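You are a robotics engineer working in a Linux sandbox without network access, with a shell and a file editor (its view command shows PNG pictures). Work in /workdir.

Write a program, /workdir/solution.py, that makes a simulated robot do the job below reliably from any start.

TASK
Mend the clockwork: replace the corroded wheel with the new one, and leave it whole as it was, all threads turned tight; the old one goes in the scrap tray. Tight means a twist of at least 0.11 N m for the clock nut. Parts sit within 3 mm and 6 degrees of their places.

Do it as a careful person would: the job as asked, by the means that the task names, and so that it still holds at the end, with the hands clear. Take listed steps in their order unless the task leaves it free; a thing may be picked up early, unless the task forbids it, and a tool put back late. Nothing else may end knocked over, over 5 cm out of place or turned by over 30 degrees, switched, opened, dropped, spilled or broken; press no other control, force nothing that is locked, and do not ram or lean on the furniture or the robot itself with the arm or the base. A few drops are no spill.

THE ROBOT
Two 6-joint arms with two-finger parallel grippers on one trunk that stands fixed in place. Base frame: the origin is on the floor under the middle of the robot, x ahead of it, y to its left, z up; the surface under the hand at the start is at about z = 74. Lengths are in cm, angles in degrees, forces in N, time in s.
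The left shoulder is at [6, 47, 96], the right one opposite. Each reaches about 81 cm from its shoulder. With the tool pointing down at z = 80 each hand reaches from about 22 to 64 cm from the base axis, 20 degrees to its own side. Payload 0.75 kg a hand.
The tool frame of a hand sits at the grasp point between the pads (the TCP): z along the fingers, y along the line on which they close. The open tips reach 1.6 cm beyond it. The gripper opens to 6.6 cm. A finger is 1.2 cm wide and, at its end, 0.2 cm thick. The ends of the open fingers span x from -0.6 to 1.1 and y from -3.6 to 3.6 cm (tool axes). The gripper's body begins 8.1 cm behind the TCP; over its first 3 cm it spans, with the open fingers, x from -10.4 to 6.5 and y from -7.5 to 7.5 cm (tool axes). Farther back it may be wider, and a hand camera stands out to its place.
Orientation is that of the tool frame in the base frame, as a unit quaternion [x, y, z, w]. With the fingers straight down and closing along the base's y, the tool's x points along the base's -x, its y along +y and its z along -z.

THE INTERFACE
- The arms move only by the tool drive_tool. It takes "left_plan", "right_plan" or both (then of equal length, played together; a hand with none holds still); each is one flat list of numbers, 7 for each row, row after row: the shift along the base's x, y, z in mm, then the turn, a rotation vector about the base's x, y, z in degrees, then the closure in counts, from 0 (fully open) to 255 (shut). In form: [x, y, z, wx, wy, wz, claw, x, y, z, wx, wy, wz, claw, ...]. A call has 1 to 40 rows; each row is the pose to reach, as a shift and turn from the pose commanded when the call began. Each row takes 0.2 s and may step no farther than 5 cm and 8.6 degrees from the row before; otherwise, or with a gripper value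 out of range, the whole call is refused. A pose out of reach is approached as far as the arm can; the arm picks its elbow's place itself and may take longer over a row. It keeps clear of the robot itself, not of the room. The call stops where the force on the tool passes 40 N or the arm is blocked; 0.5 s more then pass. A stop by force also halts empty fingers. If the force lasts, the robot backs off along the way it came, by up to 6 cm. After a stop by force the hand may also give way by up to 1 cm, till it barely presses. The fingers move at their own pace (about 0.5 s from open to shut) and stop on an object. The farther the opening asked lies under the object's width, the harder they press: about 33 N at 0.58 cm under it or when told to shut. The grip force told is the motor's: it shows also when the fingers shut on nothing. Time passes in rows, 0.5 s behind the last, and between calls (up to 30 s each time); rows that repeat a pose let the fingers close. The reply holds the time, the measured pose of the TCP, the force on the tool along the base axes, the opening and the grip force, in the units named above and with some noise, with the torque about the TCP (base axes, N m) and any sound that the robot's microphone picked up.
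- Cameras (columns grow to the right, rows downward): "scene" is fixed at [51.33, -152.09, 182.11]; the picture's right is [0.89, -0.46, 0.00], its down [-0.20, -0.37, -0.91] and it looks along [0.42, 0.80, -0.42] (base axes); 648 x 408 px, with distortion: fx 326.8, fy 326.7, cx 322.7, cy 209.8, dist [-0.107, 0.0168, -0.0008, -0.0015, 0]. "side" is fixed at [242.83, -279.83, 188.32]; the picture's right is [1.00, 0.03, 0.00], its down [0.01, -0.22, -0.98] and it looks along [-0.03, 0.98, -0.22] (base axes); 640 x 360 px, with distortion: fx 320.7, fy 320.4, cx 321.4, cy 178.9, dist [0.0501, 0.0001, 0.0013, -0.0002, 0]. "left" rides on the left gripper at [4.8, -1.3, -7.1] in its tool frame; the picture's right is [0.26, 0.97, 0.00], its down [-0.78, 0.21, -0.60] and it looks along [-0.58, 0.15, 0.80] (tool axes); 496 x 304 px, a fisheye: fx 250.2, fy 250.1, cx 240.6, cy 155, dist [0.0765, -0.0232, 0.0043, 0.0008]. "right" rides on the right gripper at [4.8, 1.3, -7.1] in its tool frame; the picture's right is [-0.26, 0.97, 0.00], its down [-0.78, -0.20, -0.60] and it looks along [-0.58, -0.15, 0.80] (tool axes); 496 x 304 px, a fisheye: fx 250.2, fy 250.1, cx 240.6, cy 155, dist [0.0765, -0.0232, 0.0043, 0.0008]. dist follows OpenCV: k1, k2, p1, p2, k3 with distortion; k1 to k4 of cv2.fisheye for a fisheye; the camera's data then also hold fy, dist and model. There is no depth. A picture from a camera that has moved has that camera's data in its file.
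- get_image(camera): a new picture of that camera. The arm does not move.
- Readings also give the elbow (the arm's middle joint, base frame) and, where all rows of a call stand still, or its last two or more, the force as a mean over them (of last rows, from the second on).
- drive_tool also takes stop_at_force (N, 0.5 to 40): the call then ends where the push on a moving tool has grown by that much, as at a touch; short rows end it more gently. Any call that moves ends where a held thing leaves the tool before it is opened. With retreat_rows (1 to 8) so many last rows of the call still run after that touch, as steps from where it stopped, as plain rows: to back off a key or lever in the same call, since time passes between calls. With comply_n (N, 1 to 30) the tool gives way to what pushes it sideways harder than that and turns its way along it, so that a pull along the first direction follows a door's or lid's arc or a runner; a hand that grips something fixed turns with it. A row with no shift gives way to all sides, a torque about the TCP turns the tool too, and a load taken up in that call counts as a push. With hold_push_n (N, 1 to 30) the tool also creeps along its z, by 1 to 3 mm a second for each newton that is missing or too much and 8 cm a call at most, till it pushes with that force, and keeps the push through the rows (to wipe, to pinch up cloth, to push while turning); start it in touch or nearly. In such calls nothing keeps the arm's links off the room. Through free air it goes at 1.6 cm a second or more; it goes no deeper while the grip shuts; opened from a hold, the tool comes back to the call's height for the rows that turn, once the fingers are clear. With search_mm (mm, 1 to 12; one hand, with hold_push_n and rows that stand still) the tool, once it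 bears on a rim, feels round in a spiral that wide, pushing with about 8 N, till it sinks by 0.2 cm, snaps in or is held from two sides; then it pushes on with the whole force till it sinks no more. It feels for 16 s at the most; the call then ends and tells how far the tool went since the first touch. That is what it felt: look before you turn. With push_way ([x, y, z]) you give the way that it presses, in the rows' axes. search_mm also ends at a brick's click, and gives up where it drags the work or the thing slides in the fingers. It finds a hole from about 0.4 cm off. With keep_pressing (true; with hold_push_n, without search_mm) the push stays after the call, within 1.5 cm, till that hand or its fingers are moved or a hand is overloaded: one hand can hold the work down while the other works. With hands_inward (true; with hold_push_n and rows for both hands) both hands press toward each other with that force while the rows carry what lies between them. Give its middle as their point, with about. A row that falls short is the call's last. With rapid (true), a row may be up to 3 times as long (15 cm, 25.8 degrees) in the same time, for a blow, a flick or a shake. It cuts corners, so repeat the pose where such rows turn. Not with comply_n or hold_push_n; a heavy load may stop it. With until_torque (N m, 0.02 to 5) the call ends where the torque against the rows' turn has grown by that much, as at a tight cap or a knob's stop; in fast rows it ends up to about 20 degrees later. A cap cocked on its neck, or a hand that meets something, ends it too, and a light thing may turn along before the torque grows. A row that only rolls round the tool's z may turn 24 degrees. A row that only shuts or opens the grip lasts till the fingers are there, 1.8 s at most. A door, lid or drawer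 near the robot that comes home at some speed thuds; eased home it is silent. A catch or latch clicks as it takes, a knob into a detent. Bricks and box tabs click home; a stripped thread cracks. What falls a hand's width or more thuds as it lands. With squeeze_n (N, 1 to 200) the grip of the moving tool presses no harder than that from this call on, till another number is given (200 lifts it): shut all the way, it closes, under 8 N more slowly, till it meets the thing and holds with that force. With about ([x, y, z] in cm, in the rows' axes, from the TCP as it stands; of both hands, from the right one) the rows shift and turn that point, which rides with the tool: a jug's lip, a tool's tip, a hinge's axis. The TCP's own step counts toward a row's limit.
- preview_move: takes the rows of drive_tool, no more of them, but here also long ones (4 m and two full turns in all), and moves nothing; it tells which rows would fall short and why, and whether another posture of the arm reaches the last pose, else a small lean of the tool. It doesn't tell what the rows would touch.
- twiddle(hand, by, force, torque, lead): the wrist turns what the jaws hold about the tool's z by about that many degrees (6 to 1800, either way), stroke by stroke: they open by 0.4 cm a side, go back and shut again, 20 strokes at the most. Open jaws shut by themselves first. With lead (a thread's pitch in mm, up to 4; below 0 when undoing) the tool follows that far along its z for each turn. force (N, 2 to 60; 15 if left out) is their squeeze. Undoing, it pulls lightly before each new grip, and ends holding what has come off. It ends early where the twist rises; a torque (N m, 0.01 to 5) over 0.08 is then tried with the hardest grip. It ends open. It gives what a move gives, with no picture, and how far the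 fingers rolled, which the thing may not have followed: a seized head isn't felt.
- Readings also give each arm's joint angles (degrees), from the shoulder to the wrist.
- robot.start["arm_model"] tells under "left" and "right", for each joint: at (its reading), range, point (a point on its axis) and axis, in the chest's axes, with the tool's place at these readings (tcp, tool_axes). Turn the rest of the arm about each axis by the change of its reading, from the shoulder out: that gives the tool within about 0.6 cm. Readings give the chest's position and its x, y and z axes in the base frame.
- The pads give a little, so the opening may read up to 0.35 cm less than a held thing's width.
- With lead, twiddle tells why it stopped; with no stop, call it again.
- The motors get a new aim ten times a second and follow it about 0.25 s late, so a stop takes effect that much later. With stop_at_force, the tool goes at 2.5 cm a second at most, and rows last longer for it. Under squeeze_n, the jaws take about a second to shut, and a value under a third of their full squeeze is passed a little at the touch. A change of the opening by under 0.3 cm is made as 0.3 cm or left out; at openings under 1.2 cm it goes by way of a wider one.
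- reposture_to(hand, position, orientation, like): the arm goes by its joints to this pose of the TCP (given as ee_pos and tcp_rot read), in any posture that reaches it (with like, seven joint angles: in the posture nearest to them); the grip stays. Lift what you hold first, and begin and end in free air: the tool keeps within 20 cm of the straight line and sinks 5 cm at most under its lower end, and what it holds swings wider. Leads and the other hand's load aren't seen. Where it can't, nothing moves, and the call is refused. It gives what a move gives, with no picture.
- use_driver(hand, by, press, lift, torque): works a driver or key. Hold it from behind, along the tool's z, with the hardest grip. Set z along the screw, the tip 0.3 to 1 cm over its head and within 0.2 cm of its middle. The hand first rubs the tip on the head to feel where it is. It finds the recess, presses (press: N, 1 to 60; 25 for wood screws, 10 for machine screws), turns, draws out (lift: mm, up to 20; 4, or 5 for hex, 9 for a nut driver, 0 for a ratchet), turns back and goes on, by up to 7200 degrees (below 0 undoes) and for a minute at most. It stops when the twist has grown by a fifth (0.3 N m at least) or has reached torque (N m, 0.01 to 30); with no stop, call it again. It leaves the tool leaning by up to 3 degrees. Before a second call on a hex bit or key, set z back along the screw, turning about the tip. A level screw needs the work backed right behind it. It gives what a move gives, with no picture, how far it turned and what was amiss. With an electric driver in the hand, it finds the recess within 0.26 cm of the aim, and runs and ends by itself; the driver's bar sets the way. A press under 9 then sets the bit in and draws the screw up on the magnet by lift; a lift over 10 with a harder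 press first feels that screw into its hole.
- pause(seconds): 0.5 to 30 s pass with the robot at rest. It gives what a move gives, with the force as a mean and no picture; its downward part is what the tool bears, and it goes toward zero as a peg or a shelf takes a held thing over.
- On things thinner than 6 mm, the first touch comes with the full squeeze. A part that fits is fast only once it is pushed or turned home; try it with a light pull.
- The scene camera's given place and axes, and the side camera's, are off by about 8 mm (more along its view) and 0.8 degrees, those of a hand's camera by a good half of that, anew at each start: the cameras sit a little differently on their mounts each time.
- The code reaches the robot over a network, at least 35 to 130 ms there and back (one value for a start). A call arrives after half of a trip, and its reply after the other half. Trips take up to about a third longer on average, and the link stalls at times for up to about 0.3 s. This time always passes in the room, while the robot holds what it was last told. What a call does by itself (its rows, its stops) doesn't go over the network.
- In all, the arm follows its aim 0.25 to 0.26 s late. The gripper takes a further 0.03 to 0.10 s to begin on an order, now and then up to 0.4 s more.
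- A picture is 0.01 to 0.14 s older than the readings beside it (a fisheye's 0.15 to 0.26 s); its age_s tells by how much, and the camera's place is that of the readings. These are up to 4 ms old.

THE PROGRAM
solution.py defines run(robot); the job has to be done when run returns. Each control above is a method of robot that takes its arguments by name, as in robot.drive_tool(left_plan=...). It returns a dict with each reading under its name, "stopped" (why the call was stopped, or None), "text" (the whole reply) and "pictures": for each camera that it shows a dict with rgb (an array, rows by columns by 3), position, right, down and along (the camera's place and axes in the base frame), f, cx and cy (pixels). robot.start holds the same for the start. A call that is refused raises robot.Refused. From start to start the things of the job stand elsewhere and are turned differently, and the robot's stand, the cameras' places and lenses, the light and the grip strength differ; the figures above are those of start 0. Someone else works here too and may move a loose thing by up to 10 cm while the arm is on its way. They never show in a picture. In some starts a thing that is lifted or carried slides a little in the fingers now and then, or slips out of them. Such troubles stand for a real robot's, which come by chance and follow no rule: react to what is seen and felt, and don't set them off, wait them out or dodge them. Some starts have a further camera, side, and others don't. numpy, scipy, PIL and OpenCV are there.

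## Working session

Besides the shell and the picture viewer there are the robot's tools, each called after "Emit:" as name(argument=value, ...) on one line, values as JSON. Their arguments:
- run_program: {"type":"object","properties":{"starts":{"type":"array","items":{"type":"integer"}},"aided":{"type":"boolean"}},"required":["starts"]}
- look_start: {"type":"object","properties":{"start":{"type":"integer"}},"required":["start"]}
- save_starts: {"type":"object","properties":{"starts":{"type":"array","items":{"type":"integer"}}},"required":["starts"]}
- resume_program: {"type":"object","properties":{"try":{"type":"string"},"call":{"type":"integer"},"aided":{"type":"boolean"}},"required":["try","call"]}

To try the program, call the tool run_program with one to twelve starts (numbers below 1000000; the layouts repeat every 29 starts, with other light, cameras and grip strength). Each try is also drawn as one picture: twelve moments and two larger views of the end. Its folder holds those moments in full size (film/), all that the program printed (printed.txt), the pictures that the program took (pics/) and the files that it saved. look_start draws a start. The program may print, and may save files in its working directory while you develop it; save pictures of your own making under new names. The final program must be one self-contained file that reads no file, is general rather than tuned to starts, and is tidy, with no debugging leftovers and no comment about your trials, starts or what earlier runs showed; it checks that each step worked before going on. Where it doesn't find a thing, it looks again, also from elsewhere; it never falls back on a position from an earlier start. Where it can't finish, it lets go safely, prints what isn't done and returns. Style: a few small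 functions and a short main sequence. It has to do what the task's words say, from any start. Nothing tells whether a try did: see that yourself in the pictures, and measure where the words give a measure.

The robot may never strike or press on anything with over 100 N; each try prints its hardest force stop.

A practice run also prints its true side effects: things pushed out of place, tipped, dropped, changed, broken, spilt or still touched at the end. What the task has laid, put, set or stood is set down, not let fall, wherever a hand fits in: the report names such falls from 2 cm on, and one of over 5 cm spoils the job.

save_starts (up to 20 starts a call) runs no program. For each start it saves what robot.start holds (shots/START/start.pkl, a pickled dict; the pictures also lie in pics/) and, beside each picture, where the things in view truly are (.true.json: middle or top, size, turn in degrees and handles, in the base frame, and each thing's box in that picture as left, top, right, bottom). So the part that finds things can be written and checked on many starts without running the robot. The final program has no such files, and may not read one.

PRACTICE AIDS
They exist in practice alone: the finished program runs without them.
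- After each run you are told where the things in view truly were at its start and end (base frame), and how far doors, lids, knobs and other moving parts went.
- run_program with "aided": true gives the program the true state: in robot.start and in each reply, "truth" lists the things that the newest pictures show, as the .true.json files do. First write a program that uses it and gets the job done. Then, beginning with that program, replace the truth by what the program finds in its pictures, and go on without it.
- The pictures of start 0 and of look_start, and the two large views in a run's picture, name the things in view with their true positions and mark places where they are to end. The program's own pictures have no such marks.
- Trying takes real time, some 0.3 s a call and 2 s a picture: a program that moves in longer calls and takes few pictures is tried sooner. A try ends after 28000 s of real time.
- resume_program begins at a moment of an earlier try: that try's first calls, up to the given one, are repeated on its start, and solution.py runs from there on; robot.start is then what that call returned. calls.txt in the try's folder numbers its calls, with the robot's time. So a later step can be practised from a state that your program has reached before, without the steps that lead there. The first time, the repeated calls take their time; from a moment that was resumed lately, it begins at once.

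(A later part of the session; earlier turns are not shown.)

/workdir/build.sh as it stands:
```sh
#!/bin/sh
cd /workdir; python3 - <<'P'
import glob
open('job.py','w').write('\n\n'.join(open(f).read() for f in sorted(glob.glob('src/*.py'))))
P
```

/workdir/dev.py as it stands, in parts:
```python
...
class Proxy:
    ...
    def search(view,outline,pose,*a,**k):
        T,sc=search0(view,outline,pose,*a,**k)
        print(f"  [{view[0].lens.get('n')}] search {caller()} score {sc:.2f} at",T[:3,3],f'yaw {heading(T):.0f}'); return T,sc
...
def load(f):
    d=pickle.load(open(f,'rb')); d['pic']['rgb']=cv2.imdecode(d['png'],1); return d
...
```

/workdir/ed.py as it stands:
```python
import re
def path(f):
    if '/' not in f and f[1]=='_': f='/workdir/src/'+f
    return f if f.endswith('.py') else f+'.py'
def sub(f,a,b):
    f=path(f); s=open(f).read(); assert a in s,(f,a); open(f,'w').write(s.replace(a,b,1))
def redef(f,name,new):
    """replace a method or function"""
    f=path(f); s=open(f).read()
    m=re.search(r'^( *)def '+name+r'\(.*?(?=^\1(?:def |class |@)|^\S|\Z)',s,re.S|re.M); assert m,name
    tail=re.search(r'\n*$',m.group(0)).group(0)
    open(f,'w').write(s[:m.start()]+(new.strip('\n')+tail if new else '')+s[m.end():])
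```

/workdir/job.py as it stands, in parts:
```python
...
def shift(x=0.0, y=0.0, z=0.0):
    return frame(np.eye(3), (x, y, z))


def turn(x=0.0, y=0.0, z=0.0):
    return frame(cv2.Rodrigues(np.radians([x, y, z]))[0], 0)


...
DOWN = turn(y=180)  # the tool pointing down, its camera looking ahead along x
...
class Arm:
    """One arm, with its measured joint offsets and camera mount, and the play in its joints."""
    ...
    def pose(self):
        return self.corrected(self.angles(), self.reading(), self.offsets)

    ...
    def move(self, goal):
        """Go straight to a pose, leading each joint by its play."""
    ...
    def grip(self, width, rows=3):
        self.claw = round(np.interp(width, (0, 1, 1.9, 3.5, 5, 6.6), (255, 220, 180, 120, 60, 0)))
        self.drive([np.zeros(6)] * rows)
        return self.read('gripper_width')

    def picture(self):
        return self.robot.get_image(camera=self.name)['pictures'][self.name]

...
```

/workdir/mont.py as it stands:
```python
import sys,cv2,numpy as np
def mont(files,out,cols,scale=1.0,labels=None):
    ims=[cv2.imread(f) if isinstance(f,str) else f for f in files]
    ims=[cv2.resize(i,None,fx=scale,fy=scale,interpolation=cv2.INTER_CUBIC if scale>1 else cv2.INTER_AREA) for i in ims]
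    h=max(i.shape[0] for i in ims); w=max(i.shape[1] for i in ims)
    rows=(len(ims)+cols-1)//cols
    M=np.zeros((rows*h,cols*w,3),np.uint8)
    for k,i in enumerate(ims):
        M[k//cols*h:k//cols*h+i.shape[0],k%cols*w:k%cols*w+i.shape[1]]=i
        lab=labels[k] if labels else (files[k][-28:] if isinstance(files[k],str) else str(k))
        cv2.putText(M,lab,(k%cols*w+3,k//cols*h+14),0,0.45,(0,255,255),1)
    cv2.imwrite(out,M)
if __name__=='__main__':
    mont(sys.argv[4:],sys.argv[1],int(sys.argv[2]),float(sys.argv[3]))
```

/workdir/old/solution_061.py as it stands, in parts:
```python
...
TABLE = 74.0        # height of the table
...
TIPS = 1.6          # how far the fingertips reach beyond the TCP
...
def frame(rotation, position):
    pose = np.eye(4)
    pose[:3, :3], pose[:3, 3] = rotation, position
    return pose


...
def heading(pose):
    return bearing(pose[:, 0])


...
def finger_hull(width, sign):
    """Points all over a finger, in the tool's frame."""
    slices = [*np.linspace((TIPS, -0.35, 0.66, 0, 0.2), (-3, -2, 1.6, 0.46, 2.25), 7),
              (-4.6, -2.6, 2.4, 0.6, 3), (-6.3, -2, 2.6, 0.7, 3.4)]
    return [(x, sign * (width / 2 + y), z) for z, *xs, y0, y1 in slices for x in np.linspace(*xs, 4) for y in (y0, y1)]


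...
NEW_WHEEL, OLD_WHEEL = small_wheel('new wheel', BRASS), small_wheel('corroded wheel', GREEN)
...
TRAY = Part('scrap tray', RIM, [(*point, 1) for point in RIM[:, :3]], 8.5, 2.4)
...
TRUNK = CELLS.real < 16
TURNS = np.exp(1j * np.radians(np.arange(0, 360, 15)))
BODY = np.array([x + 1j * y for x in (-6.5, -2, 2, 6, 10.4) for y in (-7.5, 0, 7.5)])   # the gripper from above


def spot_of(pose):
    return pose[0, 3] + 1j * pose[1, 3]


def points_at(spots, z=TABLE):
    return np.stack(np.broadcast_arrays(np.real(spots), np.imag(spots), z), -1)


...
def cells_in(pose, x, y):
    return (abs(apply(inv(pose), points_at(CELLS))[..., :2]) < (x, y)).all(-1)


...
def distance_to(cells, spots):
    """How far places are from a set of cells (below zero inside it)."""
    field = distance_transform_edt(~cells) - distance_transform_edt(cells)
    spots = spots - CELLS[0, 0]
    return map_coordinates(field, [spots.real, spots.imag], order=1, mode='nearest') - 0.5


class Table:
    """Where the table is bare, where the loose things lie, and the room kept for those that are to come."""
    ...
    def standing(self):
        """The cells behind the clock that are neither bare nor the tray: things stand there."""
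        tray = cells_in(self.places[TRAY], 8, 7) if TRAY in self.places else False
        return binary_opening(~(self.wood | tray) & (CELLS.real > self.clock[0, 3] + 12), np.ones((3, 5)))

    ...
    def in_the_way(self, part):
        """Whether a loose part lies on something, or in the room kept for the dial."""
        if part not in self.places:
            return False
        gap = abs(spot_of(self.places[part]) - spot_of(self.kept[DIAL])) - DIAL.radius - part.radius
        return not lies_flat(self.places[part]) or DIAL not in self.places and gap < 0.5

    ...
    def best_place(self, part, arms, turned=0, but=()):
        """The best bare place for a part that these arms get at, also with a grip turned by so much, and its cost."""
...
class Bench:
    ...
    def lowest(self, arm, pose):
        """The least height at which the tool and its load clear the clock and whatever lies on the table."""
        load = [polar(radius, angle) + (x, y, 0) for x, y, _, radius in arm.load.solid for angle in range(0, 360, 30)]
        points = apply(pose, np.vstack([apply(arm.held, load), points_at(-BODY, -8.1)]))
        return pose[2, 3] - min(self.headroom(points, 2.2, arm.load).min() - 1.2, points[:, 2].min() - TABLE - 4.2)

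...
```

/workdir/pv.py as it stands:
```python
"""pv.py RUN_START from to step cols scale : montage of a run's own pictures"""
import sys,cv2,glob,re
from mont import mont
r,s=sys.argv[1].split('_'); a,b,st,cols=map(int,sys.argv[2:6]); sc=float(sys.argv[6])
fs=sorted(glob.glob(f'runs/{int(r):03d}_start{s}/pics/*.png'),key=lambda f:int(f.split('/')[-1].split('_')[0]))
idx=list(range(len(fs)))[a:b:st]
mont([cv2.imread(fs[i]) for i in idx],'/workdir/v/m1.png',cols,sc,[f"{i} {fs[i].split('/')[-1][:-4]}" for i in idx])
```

```bash
cd /workdir; cp old/solution_061.py solution.py; cmp solution.py job.py && echo same; ls runs/062_start102/pics; python3 - <<'E'
import cv2,glob
from mont import mont
fs=sorted(glob.glob('/workdir/runs/062_start102/pics/*.png'))[-3:]
ims=[cv2.imread(f) for f in fs]
ims=[cv2.resize(i[200:340,50:250],None,fx=2.2,fy=2.2,interpolation=cv2.INTER_CUBIC) if 'scene' in f else i for i,f in zip(ims,fs)]
mont(ims,'/workdir/v/m1.png',3,1.2,[f[-14:] for f in fs])
E
cat src/a_geometry.py src/b_shapes.py
```

```text
same
705_left.json
705_left.png
706_right.json
706_right.png
707_scene.json
707_scene.png
"""Mends the clockwork: strips the clock's front, swaps the corroded wheel and builds it all up again.

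Poses are 4 x 4 matrices in cm and degrees. The clock's frame lies on the table under its middle, with x
toward twelve o'clock; a part's frame lies at its foot, with x toward twelve as well.
"""
from collections import namedtuple
from contextlib import suppress
from copy import copy
from dataclasses import dataclass, replace

import cv2
import numpy as np
from numpy.linalg import inv, norm
from scipy.ndimage import binary_opening, distance_transform_edt, gaussian_filter1d, map_coordinates
from scipy.optimize import least_squares
from scipy.spatial.transform import Rotation

TABLE = 74.0        # height of the table
CARRY = 95.0        # height of the TCP at which any part clears the clock
TIPS = 1.6          # how far the fingertips reach beyond the TCP
PADS = 0.27         # where the middle of the pads lies along the tool's x


class Trouble(Exception):
    """A step did not work."""


class Lost(Trouble):
    """A part has left the fingers, or is not where it lay."""

    def __init__(self, part, pose):
        super().__init__(f'the {part.name} is lost')
        self.part, self.pose = part, pose


# ---------------------------------------------------------------- geometry

def frame(rotation, position):
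    pose = np.eye(4)
    pose[:3, :3], pose[:3, 3] = rotation, position
    return pose


def shift(x=0.0, y=0.0, z=0.0):
    return frame(np.eye(3), (x, y, z))


def turn(x=0.0, y=0.0, z=0.0):
    return frame(cv2.Rodrigues(np.radians([x, y, z]))[0], 0)


def apply(pose, points):
    return np.asarray(points, float) @ pose[:3, :3].T + pose[:3, 3]


def twist(start, end):
    """The shift and the rotation vector, in base axes, that lead from one pose to another."""
    rotation = Rotation.from_matrix(end[:3, :3] @ start[:3, :3].T)
    return np.r_[end[:3, 3] - start[:3, 3], rotation.as_rotvec(degrees=True)]


def bearing(vector):
    return np.degrees(np.arctan2(vector[1], vector[0]))


def heading(pose):
    return bearing(pose[:, 0])


def tilt(pose):
    return np.degrees(np.arccos(np.clip(pose[2, 2], -1, 1)))


def wrap(angle):
    return (angle + 180) % 360 - 180


def polar(radius, angle, z=0.0):
    return np.array([radius * np.cos(np.radians(angle)), radius * np.sin(np.radians(angle)), z])


def flat(position, yaw=0.0):
    """A pose that stands level on the table."""
    return shift(position[0], position[1], TABLE) @ turn(z=yaw)


DOWN = turn(y=180)  # the tool pointing down, its camera looking ahead along x
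# ---------------------------------------------------------------- what things look like
# An outline has one row for each piece of edge: its middle, its run, the colour that is stronger on its
# left, and how much lower it shows when its outer side faces the camera (nan: it does not show then).

LIGHT, WHITE, COOL = np.ones(3) / 3, np.array([0, 0, 1.0]), np.array([-1.0, 0, 1])
BRASS, GREEN, GREY = np.array([0, 1, -1.15]), np.array([-1.0, 1, 0]), np.array([-1.8, 0, 1.4])
PINS = [polar(8.6, angle, 10.1) for angle in (0, 125, 235)]     # the tops of the pins that hold the dial


def chain(corners, colour, drop=0.0):
    corners = np.asarray(corners, float)
    runs = np.diff(corners, axis=0)
    return np.c_[corners[:-1] + runs / 2, runs, np.tile([*colour, drop], (len(runs), 1))]


def line(start, end, colour, count, drop=0.0):
    return chain(np.linspace(start, end, count + 1), colour, drop)


def ring(radius, z, colour, count, drop=0.0, centre=(0, 0, 0), arc=(0, 360)):
    radius /= np.cos(np.radians(arc[1] - arc[0]) / count / 2)
    return chain([polar(radius, angle, z) + centre for angle in np.linspace(*arc, count + 1)], colour, drop)


def box(x, y, z, colour, count, drop=0.0):
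    corners = [(x, -y, z), (x, y, z), (-x, y, z), (-x, -y, z), (x, -y, z)]
    return np.vstack([line(a, b, colour, count, drop) for a, b in zip(corners, corners[1:])])


def moved(outline, pose):
    return np.c_[apply(pose, outline[:, :3]), outline[:, 3:6] @ pose[:3, :3].T, outline[:, 6:]]


def bar(start, end, z, count, angle=0.0):
    """Both sides of a dark bar along a radius; start and end are (radius, half width)."""
    (r0, w0), (r1, w1) = start, end
    sides = line((r0, -w0, z), (r1, -w1, z), -LIGHT, count), line((r1, w1, z), (r0, w0, z), -LIGHT, count)
    return moved(np.vstack(sides), turn(z=angle))


def stump(radius, start, end, z, count):
    """The flanks and the far end of a brass cylinder that lies along y."""
    arch = chain([(x, end, z + rise) for x, rise, _ in (polar(radius, angle) for angle in range(30, 151, 24))], BRASS)
    arch[:, 9] = 2 * (arch[:, 2] - z)
    return np.vstack([line((radius, start, z), (radius, end, z), BRASS, count), arch,
                      line((-radius, end, z), (-radius, start, z), BRASS, count)])


def dial_marks():
    """The flanks of the numerals and the three eyes: what tells how the dial is turned."""
    marks = []
    for hour, numeral in enumerate('XII I II III IIII V VI VII VIII IX X XI'.split()):
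        half = sum(0.14 if letter == 'I' else 0.35 for letter in numeral) - 0.06
        flanks = bar((5.6, half), (6.9, half), 0.9, 3, -30 * hour)
        marks.append(flanks[np.repeat([numeral[-1] == 'I', numeral[0] == 'I'], 3)])
    for angle in map(bearing, PINS):
        marks.append(ring(0.74, 0.75, BRASS, 10, 0.75, polar(8.6, angle), (angle - 100, angle + 100)))
    return np.vstack(marks)


def finger_edges(width, side):
    """The edges of the two fingers, in the tool's frame; the near finger hides its own when nearly shut."""
    edges = []
    for sign in (1, -1):
        tip = np.array([-0.324, sign * (width / 2 + 0.004), TIPS])
        back = tip + (0.983, sign * 0.183, 0)
        front = np.array([-2.19, sign * 0.604, -6])
        flank = np.array([0.78, sign * 1.78, -4])
        runs = [(back + flank, back + 0.03 * flank, 24)]
        if sign == side or width > 3.2:
            runs += [(tip + 0.03 * front, tip + front, 30), (tip + (0.7, 0, 0), tip + (0.19, 0, 0), 8)]
        edges += [line(*(a, b)[::sign], GREY, count) for a, b, count in runs]
    return np.vstack(edges)


def finger_hull(width, sign):
    """Points all over a finger, in the tool's frame."""
    slices = [*np.linspace((TIPS, -0.35, 0.66, 0, 0.2), (-3, -2, 1.6, 0.46, 2.25), 7),
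              (-4.6, -2.6, 2.4, 0.6, 3), (-6.3, -2, 2.6, 0.7, 3.4)]
    return [(x, sign * (width / 2 + y), z) for z, *xs, y0, y1 in slices for x in np.linspace(*xs, 4) for y in (y0, y1)]


def gripper_hull(width):
    body = [(x, y, -8.1) for x in np.linspace(-10.4, 6.5, 15) for y in np.linspace(-7.5, 7.5, 13)]
    return finger_hull(width, 1) + finger_hull(width, -1) + body


@dataclass(eq=False)
class Part:
    name: str
    outline: np.ndarray
    solid: list                 # upright cylinders that fill it: x, y, top, radius
    radius: float
    height: float
    seat: tuple = None          # its foot on the clock
    entry: float = 0.0          # how far over the seat it meets its post
    tips: float = 0.0           # how far over its foot the fingertips hold it
    width: float = 0.0          # its width in the grip
    marks: np.ndarray = None    # the outline that tells how it is turned
    blade: float = 0.0          # the length of a clock hand
    touch: float = 4.5          # the force, in N, by which it is felt to bear on something
    slant: float = 0.0          # how far it may rest tilted after a fall
    grips: tuple = tuple(range(0, 360, 15))     # by how much the grip may be turned
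    upright: 'Part' = None      # of a part that has toppled: the same on its foot
    on_side: bool = False       # whether it lies on its side rather than its head


def hand_solid(radius, length):
    return [(0, 0, 1, radius)] + [(x, 0, 0.2, 0.5) for x in np.linspace(1.5, length - 0.5, 7)]


def small_wheel(name, colour):
    outline = np.vstack([ring(3.08, 0.3, colour, 40, 0.3), ring(0.24, 1.7, -LIGHT, 10)])
    return Part(name, outline, [(0, 0, 0.3, 3.1), (0, 0, 1.7, 0.85)], 3.1, 1.7, (-2.97, 2.97, 6.8), 1.9, 0.6, 1.5,
                slant=28)


def toppled(part):
    """The nut or a clock hand on its head, and on its side with its foot toward y."""
    radius = part.radius
    body = stump(radius, 0, 0.52, radius, 2)
    on_head = replace(part, slant=0, upright=part)
    on_side = replace(on_head, outline=np.vstack([body, moved(body, turn(z=180))]), solid=[(0, 0, 2 * radius, radius)],
                      height=2 * radius, tips=0.6, width=part.height, grips=(0, 180), on_side=True)
    if not part.blade:
        on_head.outline = np.vstack([ring(radius, 1.1, BRASS, 28, 1.1), part.outline[28:]])
        head, collar = np.delete(on_side.outline, [3, 4, 5], 0), stump(0.65, 0.55, 0.97, radius, 1)
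        on_side.outline = on_side.marks = np.vstack([head, collar])
        return [on_head, on_side]
    on_head.marks, on_head.grips = moved(part.marks, shift(z=0.83)), (0, 30, 150, 180, 210, 330)
    edge = moved(bar((1.4, 0.12), (part.marks[:, 0].max(), 0.12), 0, 8), turn(y=6))
    return [on_head] + [replace(on_side, marks=moved(edge, shift(0, 0.41, radius) @ turn(z=way)), blade=blade)
                        for way, blade in ((0, part.blade), (180, -part.blade))]


NEW_WHEEL, OLD_WHEEL = small_wheel('new wheel', BRASS), small_wheel('corroded wheel', GREEN)
HOUR_WHEEL = Part('hour wheel', np.vstack([ring(3.3, 0.4, BRASS, 40, 0.4), ring(0.42, 3.6, -LIGHT, 10)]),
                  [(0, 0, 0.4, 3.3), (0, 0, 3.6, 0.75)], 3.3, 3.6, (0, 0, 7.5), 6.1, 1.9, 1.45, slant=28)
DIAL = Part('dial ring', np.vstack([ring(7.75, 0.9, WHITE, 90), ring(5.1, 0.9, -WHITE, 60)]),
            [(*polar(6.45, angle, 0.9), 1.6) for angle in range(0, 360, 15)] + [(*pin[:2], 0.8, 0.75) for pin in PINS],
            9.3, 0.9, (0, 0, 8.8), 1.3, 0.05, 3.0, dial_marks(), touch=7, slant=28)
HOUR_HAND = Part('hour hand', np.vstack([ring(1.03, 1, BRASS, 28, 0.95), ring(0.63, 1, -LIGHT, 14)]),
                 hand_solid(1.03, 5.8), 1.05, 1, (0, 0, 10.2), 3.4, 0.35, 2.0,
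                 bar((1.4, 0.175), (3.6, 0.175), 0.17, 6), 5.8)
MINUTE_HAND = Part('minute hand', np.vstack([ring(0.845, 1, BRASS, 28, 1), box(0.28, 0.28, 1, -LIGHT, 2)]),
                   hand_solid(0.85, 7.5), 0.85, 1, (0, 0, 11.3), 2.3, 0.35, 1.66,
                   np.vstack([bar((1.3, 0.2), (6.3, 0.14), 0.17, 12), bar((6.7, 0.28), (7.3, 0.07), 0.17, 3)]), 7.5)
NUT = Part('clock nut', np.vstack([ring(1.05, 1.5, BRASS, 28, 1.15), ring(0.25, 1.5, -LIGHT, 10)]),
           [(0, 0, 1.5, 1.05)], 1.05, 1.5, (0, 0, 12.8), 0.8, 0.45, 2.05, slant=46)
FRONT = NUT, MINUTE_HAND, HOUR_HAND, DIAL, HOUR_WHEEL     # what lies over the corroded wheel, from the top down
TOPPLED = {part: toppled(part) for part in (NUT, MINUTE_HAND, HOUR_HAND)}
RIM = box(6.5, 5.5, 2.4, COOL, 6, 2.4)
TRAY = Part('scrap tray', RIM, [(*point, 1) for point in RIM[:, :3]], 8.5, 2.4)
POSTS = [(0, 0, 13.6, 0.4), (*NEW_WHEEL.seat[:2], 8.6, 0.25)] + [(*pin, 0.5) for pin in PINS]
PLATE = np.vstack([box(9.62, 9.62, 6.48, COOL, 30)]
                  + [ring(0.375, 6.65, LIGHT, 10, centre=polar(11.77, angle)) for angle in range(45, 360, 90)])
```

View /workdir/v/m1.png

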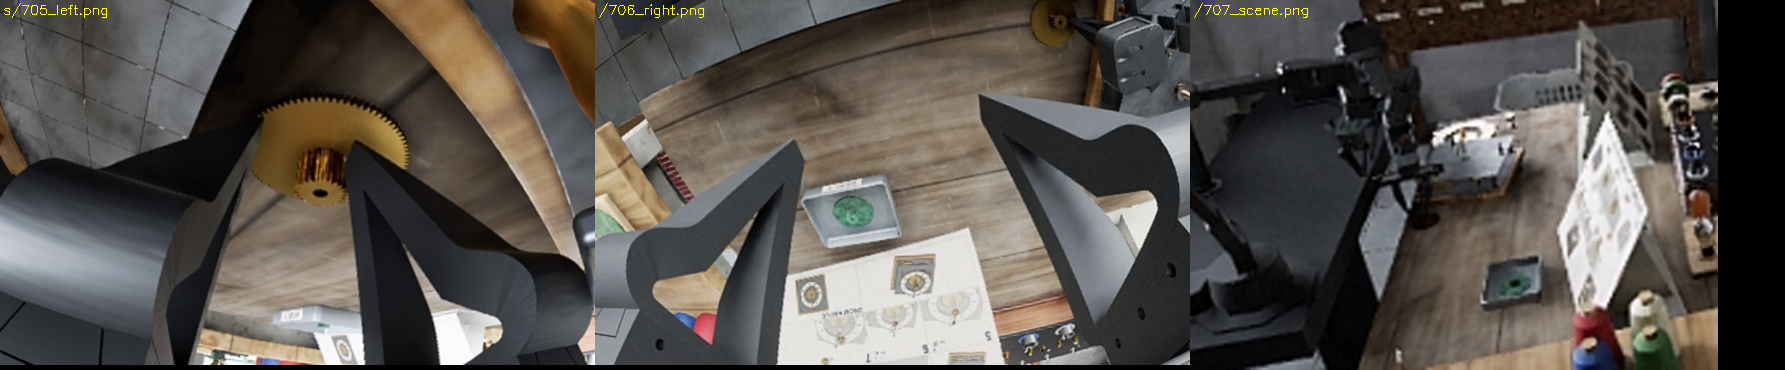

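```bash
cd /workdir; cat t15.py; cat > x6.py <<'E'
import sys; sys.path.insert(0,'/workdir')
import pickle,glob
from job import *
def run(robot):
    if 'arm_model' not in robot.start: print(robot.start.keys())
    a=Arm(robot,'right')
    for x,y,z,yaw,pitch in (30,-30,90,90,0),(36,-28,79,120,15),(44,-24,79,150,20),(21,-28,79,70,15):
        a.move(shift(x,y,z)@turn(z=yaw)@turn(y=-pitch)@DOWN); a.grip(6.6); a.picture(); print(a.pose()[:3,3],a.reply['stopped'])
E
cp x6.py solution.py
```

```text
from dev import *
from mont import mont
import re
L={}
for f in sorted(glob.glob('runs/0[45]*/state_plan.pkl')):
    s=int(re.search(r'start(\d+)',f).group(1))
    try: b=pickle.load(open(f,'rb'))[2]
    except Exception as e: continue
    L.setdefault(s%29,[]).append((f,b))
def draw(b,sc=3):
    t=b.table; im=np.zeros(CELLS.shape+(3,),np.uint8)+40; im[t.wood]=(90,130,170); im[t.standing()]=(90,40,40)
    im=cv2.resize(im[::-1,::-1],None,fx=sc,fy=sc,interpolation=0)
    px=lambda p:(int((75.5-p[1])*sc),int((84.5-p[0])*sc))
    cv2.polylines(im,[np.array([px(apply(t.clock,(x,y,0))) for x,y in ((11.5,11.5),(11.5,-11.5),(-11.5,-11.5),(-11.5,11.5))])],True,(255,255,255))
    for p,T in t.places.items():
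        col={DIAL:(255,255,255),TRAY:(255,200,0),NEW_WHEEL:(0,220,255),OLD_WHEEL:(0,255,0)}.get(p,(0,0,255))
        cv2.circle(im,px(T[:3,3]),int(p.radius*sc),col,1); cv2.line(im,px(T[:3,3]),px(apply(T,(p.blade or p.radius,0,0))),col)
    cv2.circle(im,px(b.worker.shoulder+(5,0,0)),5,(0,255,255),-1)
    return im
if __name__=='__main__':
    print('missing',[k for k in range(29) if k not in L])
    ims=[];labs=[]
    for k in sorted(L):
        f,b=L[k][-1]; t=b.table; t.places={p:t.places[p] for p in (TRAY,NEW_WHEEL)}
        b.survey=lambda parts:None
        b.plan()
        ims.append(draw(b)); labs.append(f"{k} {f[5:-15]} "+' '.join('%.0f'%t.awkwardness(b.worker,p,np.array([spot_of(T)]))[0][round(heading(T)/15)] for p,T in t.places.items() if p.marks is not None))
    mont(ims,'v/m1.png',4,1,labs)
```

Emit:
resume_program(try="061_start102", call=650)

```text
start 102: the program ran to its end; ended at 821 s after 12 calls; force stops 0; side effects: movement is still touched; picture: runs/063_start102/film.png
truly, at the start (base frame, cm): clock movement middle [38.9, 0.6, 80.8], turned -96.0 degrees; hour wheel middle [38.9, 0.6, 83.3], turned -96.0 degrees; new wheel middle [56.7, 13.2, 74.9], turned 162.0 degrees; dial ring middle [39.6, 0.5, 83.2], turned -96.0 degrees; minute hand middle [42.2, 0.3, 85.8], turned -96.0 degrees; hour hand middle [41.2, 0.4, 84.7], turned -96.0 degrees; clock nut middle [38.9, 0.6, 87.1], turned -96.0 degrees; corroded wheel middle [36.2, 3.8, 81.7], turned -96.0 degrees; scrap tray top [52.0, -46.0, 74.4], turned -90.0 degrees
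truly, at the end (base frame, cm): clock movement middle [38.5, 1.1, 80.8], turned -98.0 degrees; hour wheel middle [33.7, 25.2, 75.8], turned -85.0 degrees; new wheel middle [30.0, -14.7, 74.9], turned 176.0 degrees; dial ring middle [34.3, 25.9, 74.4], turned -62.0 degrees; corroded wheel middle [52.3, -46.2, 75.3], turned -150.0 degrees; scrap tray top [52.0, -46.0, 74.4], turned -90.0 degrees; scrap tray middle [52.0, -46.0, 75.2], turned -90.0 degrees
[ 29.98 -29.93  90.13] None
[ 36.26 -27.84  79.13] None
[ 43.91 -23.93  79.2 ] None
[ 24.31 -27.34  79.24] None
```

```bash
cd /workdir; cp old/solution_061.py solution.py; ls runs | tail -1; ls runs/063_start102/pics; python3 pv.py 63_102 0 9 1 2 1.6
```

```text
063_start102
708_right.json
708_right.png
711_right.json
711_right.png
714_right.json
714_right.png
717_right.json
717_right.png
```

View /workdir/v/m1.png

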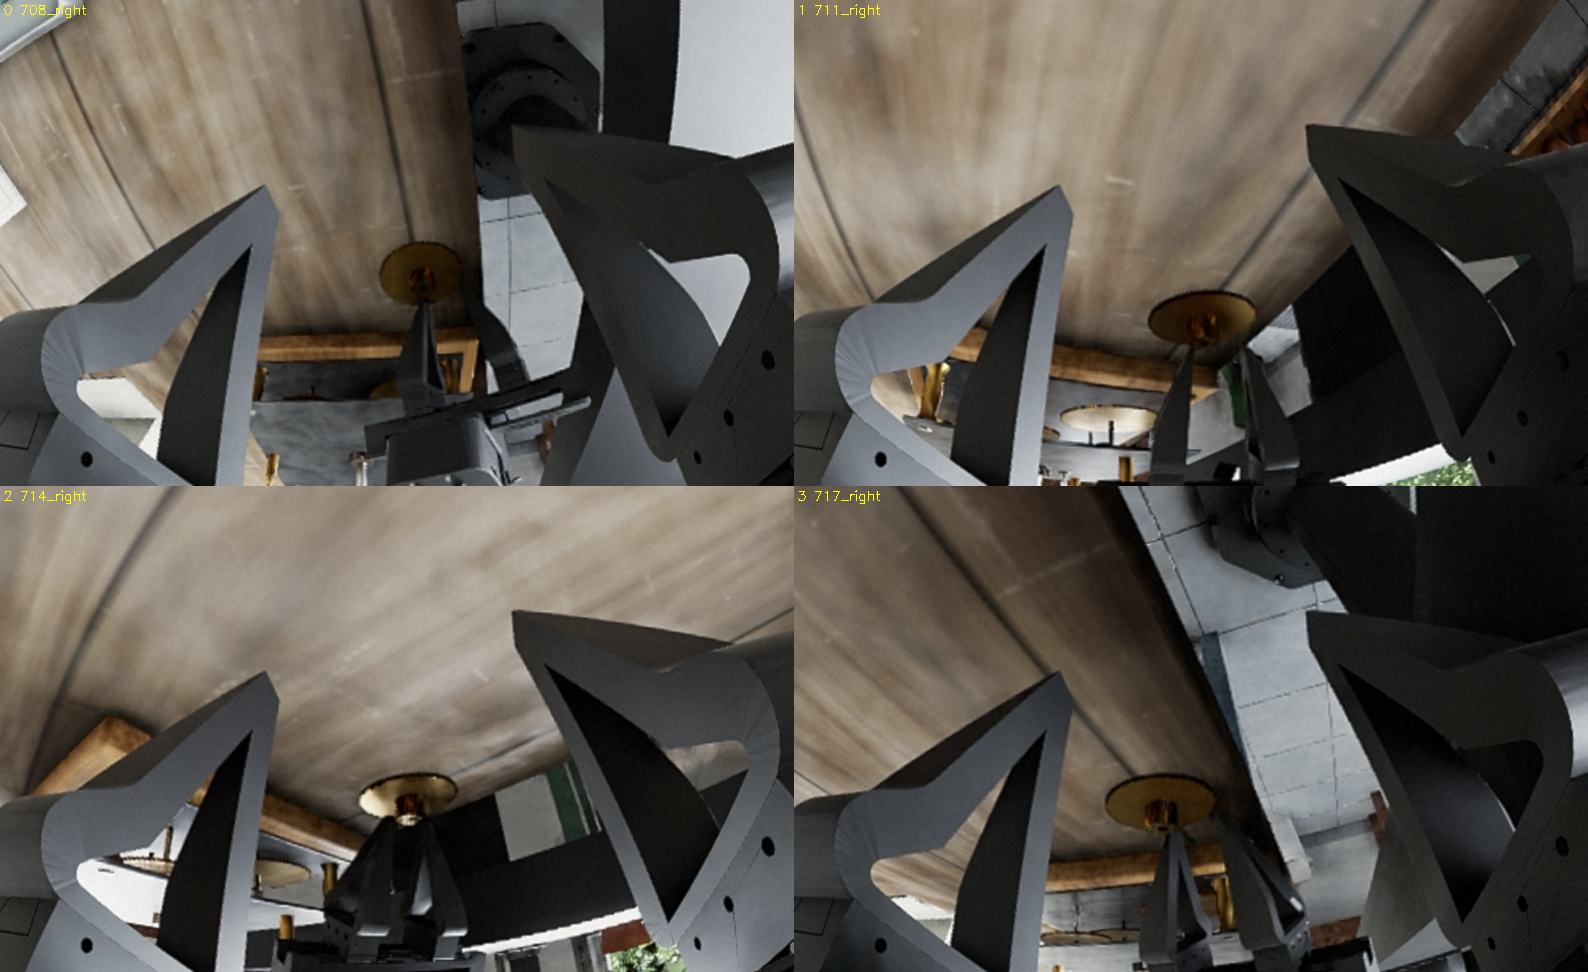

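```bash
cd /workdir; cat > e1.py <<'E'
from ed import *
sub('b_shapes','''def gripper_hull(width):
    body = [(x, y, -8.1) for x in np.linspace(-10.4, 6.5, 15) for y in np.linspace(-7.5, 7.5, 13)]
    return finger_hull(width, 1) + finger_hull(width, -1) + body
''','''def underside(count):
    """A grid of points under the gripper's body and its camera, in the tool's frame."""
    return [(x, y, -8.1 + 0.6 * max(0, x - 3) * (abs(y) < 4))
            for x in np.linspace(-10.4, 6.5, count) for y in np.linspace(-7.5, 7.5, count)]


def gripper_hull(width):
    return finger_hull(width, 1) + finger_hull(width, -1) + underside(13)
''')
sub('e_table','''BODY = np.array([x + 1j * y for x in (-6.5, -2, 2, 6, 10.4) for y in (-7.5, 0, 7.5)])   # the gripper from above
''','''BODY = np.array(underside(5))
''')
redef('e_table','awkwardness','''    def elbow_room(self, tips, ahead, outward, lean, height):
        """How far the gripper's body stays from the clock, with its fingertips so high and leaning outward."""
        way = np.exp(1j * np.angle(outward))[..., None]
        body = ahead[:, None] * (BODY @ (-1, 1j, 0)) / way
        leaning = (body.real + 1j * (TIPS - BODY[:, 2])) * np.exp(1j * np.radians(lean))[..., None]     # out and up
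        spots, heights = tips[..., None] + way * (leaning.real + 1j * body.imag), leaning.imag + height
        from_posts = abs(spots - spot_of(self.clock)) - np.where(heights < 10.2, 9, 2)
        return np.where(heights < 7.3, distance_to(cells_in(self.clock, 9.6, 9.6), spots), from_posts).min(-1)

    def awkwardness(self, arm, part, spots, beside=True):
        """For each place and turn of a part, how badly a hand gets at it; beside the clock, that is in its way too."""
        grasp = arm.grasp(part) @ DOWN
        tcp, ahead = spots[:, None] + TURNS * spot_of(grasp), TURNS * np.exp(1j * np.radians(heading(grasp)))
        outward, lean = tcp - complex(*arm.shoulder[:2]), arm.lean(points_at(tcp, TABLE + 3))
        room = distance_to(self.standing() | TRUNK, tcp[..., None] + ahead[:, None] * (BODY @ (-1, 1j, 0))).min(-1)
        if beside:
            room = np.minimum(room, self.elbow_room(tcp, ahead, outward, lean, part.tips))
        roll = np.degrees(abs(np.angle(ahead / outward)))
        lean += arm.lean(points_at(spots, TABLE + 4))[:, None]
        cramped = np.maximum(0, 1.5 - room) + np.maximum(0, 25 - tcp.real) + np.maximum(0, 27 - abs(outward))
        return 10 * cramped + lean * (0.3 + lean / 20 + roll / 30) + roll / 60 + 100 * (roll > 140)
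''')
sub('f_bench','points_at(-BODY, -8.1)','BODY')
E
python3 e1.py; ./build.sh; cat > t16.py <<'E'
from dev import *
import re,importlib.util,copy
sp=importlib.util.spec_from_file_location('oldjob','old/solution_061.py'); O=importlib.util.module_from_spec(sp); sys.modules['oldjob']=O; sp.loader.exec_module(O)
L={}
for f in sorted(glob.glob('runs/0[456]*/state_plan.pkl')+glob.glob('runs/0[456]*/state_make_room.pkl')):
    s=int(re.search(r'start(\d+)',f).group(1))
    try: b=pickle.load(open(f,'rb'))[2]
    except Exception as e: continue
    L[s%29]=(f,b)
def build(M,b):
    t=M.Table(); t.wood,t.clock=b.table.wood.copy(),b.table.clock
    t.places={M.TRAY:b.table.places[TRAY],M.NEW_WHEEL:b.table.places[NEW_WHEEL]}
    arms=[]
    for a in b.arms:
        x=M.Arm.__new__(M.Arm); x.__dict__.update(a.__dict__); arms.append(x)
    return t,arms,arms[b.arms.index(b.worker)]
def plan(M,b):
    t,arms,w=build(M,b); out=[]
    crowded=t.best_place(M.DIAL,[w])[1]>25
    t.kept[M.DIAL],c=t.best_place(M.DIAL,[w],but=[M.NEW_WHEEL] if crowded else []); out.append(('D'+'*'*bool(t.in_the_way(M.NEW_WHEEL)),t.kept[M.DIAL],c))
    if t.in_the_way(M.NEW_WHEEL): t.places[M.NEW_WHEEL]=t.best_place(M.NEW_WHEEL,[w])[0]
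    for p in M.OLD_WHEEL,M.MINUTE_HAND,M.HOUR_HAND,M.NUT:
        t.kept[p],c=t.best_place(p,arms if p is M.OLD_WHEEL else [w]); out.append((p.name[:2],t.kept[p],c))
    return ' '.join(f'{n}({T[0,3]:.0f},{T[1,3]:.0f})={c:.0f}' for n,T,c in out)
if __name__=='__main__':
    print('missing',[k for k in range(29) if k not in L])
    for k in sorted(L):
        f,b=L[k]; t0=time.time(); a=plan(O,b); t1=time.time(); n=plan(job,b)
        print(k,'clock',b.table.clock[:2,3].round(),'sh',b.arms[0].shoulder.round(),'tray',b.table.places[TRAY][:2,3].round(),'new',b.table.places[NEW_WHEEL][:2,3].round(),f'{t1-t0:.0f}s {time.time()-t1:.0f}s\n   ',a,'\n   ',n if n!=a else 'same')
E
python3 t16.py
```

```text
missing []
0 clock [47. -5.] sh [ 6. 47. 96.] tray [ 53. -36.] new [55. 20.] 1s 2s
    D(34,-44)=4 co(31,-7)=14 mi(49,-23)=2 ho(39,-27)=2 cl(32,-20)=2 
    same
1 clock [41. -4.] sh [ 6. 47. 96.] tray [ 48. -41.] new [53. 14.] 1s 2s
    D(32,-27)=3 co(30,12)=61 mi(45,-22)=2 ho(45,-29)=3 cl(35,-40)=4 
    D(32,-27)=3 co(30,12)=67 mi(44,-22)=2 ho(34,-49)=5 cl(45,-29)=3
2 clock [45.  8.] sh [ 6. 47. 96.] tray [ 52. -36.] new [55. 36.] 1s 2s
    D(32,28)=3 co(33,-5)=4 mi(48,28)=2 ho(43,36)=3 cl(47,40)=3 
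    same
3 clock [43. -9.] sh [ 6. 47. 96.] tray [ 52. -36.] new [37. 15.] 1s 2s
    D(33,-43)=4 co(32,6)=16 mi(30,-28)=2 ho(37,-29)=2 cl(46,-47)=4 
    D(33,-43)=4 co(32,6)=16 mi(30,-28)=2 ho(36,-30)=2 cl(30,-21)=3
4 clock [44.  8.] sh [ 6. 47. 96.] tray [ 57. -41.] new [ 50. -11.] 1s 1s
    D(47,34)=3 co(34,-7)=23 mi(34,29)=3 ho(55,23)=5 cl(34,34)=5 
    D(47,33)=3 co(34,-8)=35 mi(34,32)=4 ho(56,22)=6 cl(35,38)=4
5 clock [46. 10.] sh [ 6. 47. 96.] tray [ 53. -36.] new [47. 34.] 1s 2s
    D(33,40)=3 co(35,-4)=2 mi(50,27)=2 ho(30,25)=2 cl(42,29)=2 
    same
6 clock [43. -8.] sh [ 6. 47. 96.] tray [ 47. -37.] new [38. 14.] 1s 2s
    D(28,-29)=4 co(31,6)=10 mi(33,-47)=4 ho(45,-49)=4 cl(35,-41)=3 
    same
7 clock [47.  9.] sh [ 6. 47. 96.] tray [ 53. -36.] new [42. 33.] 1s 2s
    D(31,41)=13 co(34,-4)=2 mi(49,29)=2 ho(32,24)=2 cl(36,27)=2 
    D(31,41)=13 co(34,-4)=2 mi(49,29)=2 ho(32,24)=2 cl(36,28)=2
8 clock [45. -9.] sh [ 6. 47. 96.] tray [ 53. -46.] new [53. 19.] 1s 1s
    D(33,-32)=3 co(34,5)=2 mi(48,-27)=2 ho(48,-32)=2 cl(40,-44)=4 
    same
9 clock [47. -8.] sh [ 6. 47. 96.] tray [ 53. -35.] new [42. 16.] 1s 2s
    D(33,-41)=4 co(34,5)=2 mi(30,-24)=2 ho(34,-27)=2 cl(42,-28)=2 
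    same
10 clock [42. -4.] sh [ 6. 47. 96.] tray [ 47. -46.] new [43. 30.] 1s 1s
    D(33,-27)=3 co(31,7)=14 mi(46,-24)=3 ho(45,-33)=3 cl(36,-40)=4 
    D(33,-27)=3 co(31,7)=15 mi(46,-24)=3 ho(45,-33)=3 cl(36,-40)=4
11 clock [ 41. -11.] sh [ 6. 47. 96.] tray [ 47. -51.] new [43. 12.] 1s 1s
    D(32,-37)=3 co(33,5)=2 mi(43,-29)=2 ho(32,-55)=5 cl(28,-24)=3 
    D(32,-37)=3 co(33,5)=2 mi(43,-29)=2 ho(53,-25)=5 cl(28,-24)=3
12 clock [47.  6.] sh [ 6. 47. 96.] tray [ 57. -31.] new [56. 41.] 1s 1s
    D(40,31)=3 co(34,-8)=31 mi(51,24)=2 ho(53,29)=3 cl(53,34)=4 
    same
13 clock [ 47. -10.] sh [ 6. 47. 96.] tray [ 52. -46.] new [56. 26.] 1s 2s
    D(35,-31)=2 co(34,5)=3 mi(48,-27)=4 ho(33,-45)=4 cl(31,-4)=3 
    D(35,-31)=2 co(34,5)=3 mi(48,-27)=4 ho(33,-45)=4 cl(32,-2)=3
14 clock [41. -1.] sh [ 6. 47. 96.] tray [ 44. -24.] new [51. 20.] 1s 1s
    D(33,-41)=4 co(29,13)=71 mi(30,-24)=3 ho(46,-36)=4 cl(33,-28)=4 
    D(33,-41)=4 co(29,13)=77 mi(30,-24)=3 ho(46,-36)=4 cl(33,-28)=4
15 clock [39. -0.] sh [ 6. 47. 96.] tray [ 52. -47.] new [57. 12.] 1s 1s
    D(34,25)=3 co(30,-15)=121 mi(45,18)=3 ho(47,27)=4 cl(45,33)=6 
    D(34,25)=3 co(30,-15)=168 mi(45,18)=3 ho(47,27)=4 cl(45,33)=6
16 clock [43. -3.] sh [ 6. 47. 96.] tray [ 52. -36.] new [53. 20.] 1s 2s
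    D(32,-29)=3 co(30,9)=25 mi(46,-23)=2 ho(34,-42)=4 cl(29,-15)=3 
    D(32,-29)=3 co(30,10)=30 mi(46,-23)=2 ho(34,-42)=4 cl(29,-15)=3
17 clock [46. 10.] sh [ 6. 47. 96.] tray [ 53. -36.] new [35. 33.] 1s 2s
    D(51,35)=3 co(34,-4)=2 mi(29,27)=2 ho(30,19)=3 cl(38,40)=3 
    same
18 clock [ 43. -14.] sh [ 6. 47. 96.] tray [ 47. -41.] new [40.  7.] 1s 2s
    D(32,-55)=4 co(33,1)=4 mi(30,-35)=3 ho(27,-30)=2 cl(35,-39)=3 
    same
19 clock [40. -9.] sh [ 6. 47. 96.] tray [ 47. -46.] new [40. 32.] 1s 1s
    D(29,-35)=3 co(31,7)=6 mi(40,-28)=2 ho(42,-33)=2 cl(34,-48)=4 
    D(29,-35)=3 co(31,7)=6 mi(40,-28)=2 ho(42,-33)=3 cl(34,-48)=4
20 clock [ 44. -12.] sh [ 6. 47. 96.] tray [ 52. -46.] new [44. 20.] 1s 1s
    D(33,-34)=2 co(34,4)=2 mi(46,-33)=2 ho(33,-48)=4 cl(41,-53)=4 
    same
21 clock [41.  3.] sh [ 6. 47. 96.] tray [ 48. -41.] new [43. 31.] 1s 2s
    D(28,29)=4 co(30,-9)=25 mi(43,24)=2 ho(40,38)=4 cl(39,22)=4 
    D(28,29)=4 co(30,-9)=48 mi(43,24)=2 ho(40,38)=4 cl(39,22)=4
22 clock [48.  6.] sh [ 6. 47. 96.] tray [ 59. -18.] new [53. 26.] 1s 2s
    D(38,29)=3 co(34,-6)=12 mi(50,34)=3 ho(46,38)=11 cl(59,23)=8 
    D(38,29)=3 co(34,-5)=13 mi(50,34)=3 ho(46,38)=11 cl(59,22)=8
23 clock [48.  9.] sh [ 6. 47. 96.] tray [ 52. -36.] new [54. 33.] 1s 2s
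    D(38,32)=3 co(32,-5)=5 mi(32,20)=3 ho(47,42)=3 cl(32,3)=3 
    D(38,32)=3 co(32,-5)=5 mi(30,18)=3 ho(47,42)=3 cl(32,3)=3
24 clock [39.  0.] sh [ 6. 47. 96.] tray [ 43. -36.] new [39. 21.] 1s 1s
    D(32,35)=4 co(28,-15)=104 mi(29,21)=2 ho(45,30)=5 cl(45,17)=5 
    D(32,35)=4 co(28,-15)=129 mi(29,21)=2 ho(45,30)=5 cl(45,17)=5
25 clock [39. -6.] sh [ 6. 47. 96.] tray [ 47. -46.] new [40. 13.] 1s 1s
    D(32,-31)=3 co(30,9)=19 mi(43,-24)=2 ho(45,-29)=3 cl(35,-44)=4 
    D(32,-31)=3 co(29,9)=29 mi(43,-24)=2 ho(45,-29)=3 cl(35,-44)=4
26 clock [48. -5.] sh [ 6. 47. 96.] tray [ 58. -30.] new [53. 35.] 1s 2s
    D(38,-35)=3 co(34,6)=12 mi(40,-22)=3 ho(49,-43)=4 cl(35,-22)=2 
    D(38,-35)=3 co(34,5)=13 mi(40,-22)=3 ho(49,-43)=4 cl(35,-21)=3
27 clock [ 40. -11.] sh [ 6. 47. 96.] tray [ 47. -51.] new [34. 12.] 1s 1s
    D(31,-34)=3 co(39,6)=38 mi(44,-30)=3 ho(44,-36)=3 cl(34,-47)=4 
    D(31,-34)=3 co(38,7)=80 mi(44,-30)=3 ho(44,-37)=3 cl(34,-47)=4
28 clock [43.  7.] sh [ 6. 47. 96.] tray [ 53. -36.] new [54. 33.] 1s 2s
    D(36,33)=3 co(31,-7)=11 mi(47,26)=2 ho(48,39)=5 cl(31,21)=4 
    D(37,33)=3 co(31,-7)=11 mi(47,24)=2 ho(49,28)=5 cl(31,21)=3
```

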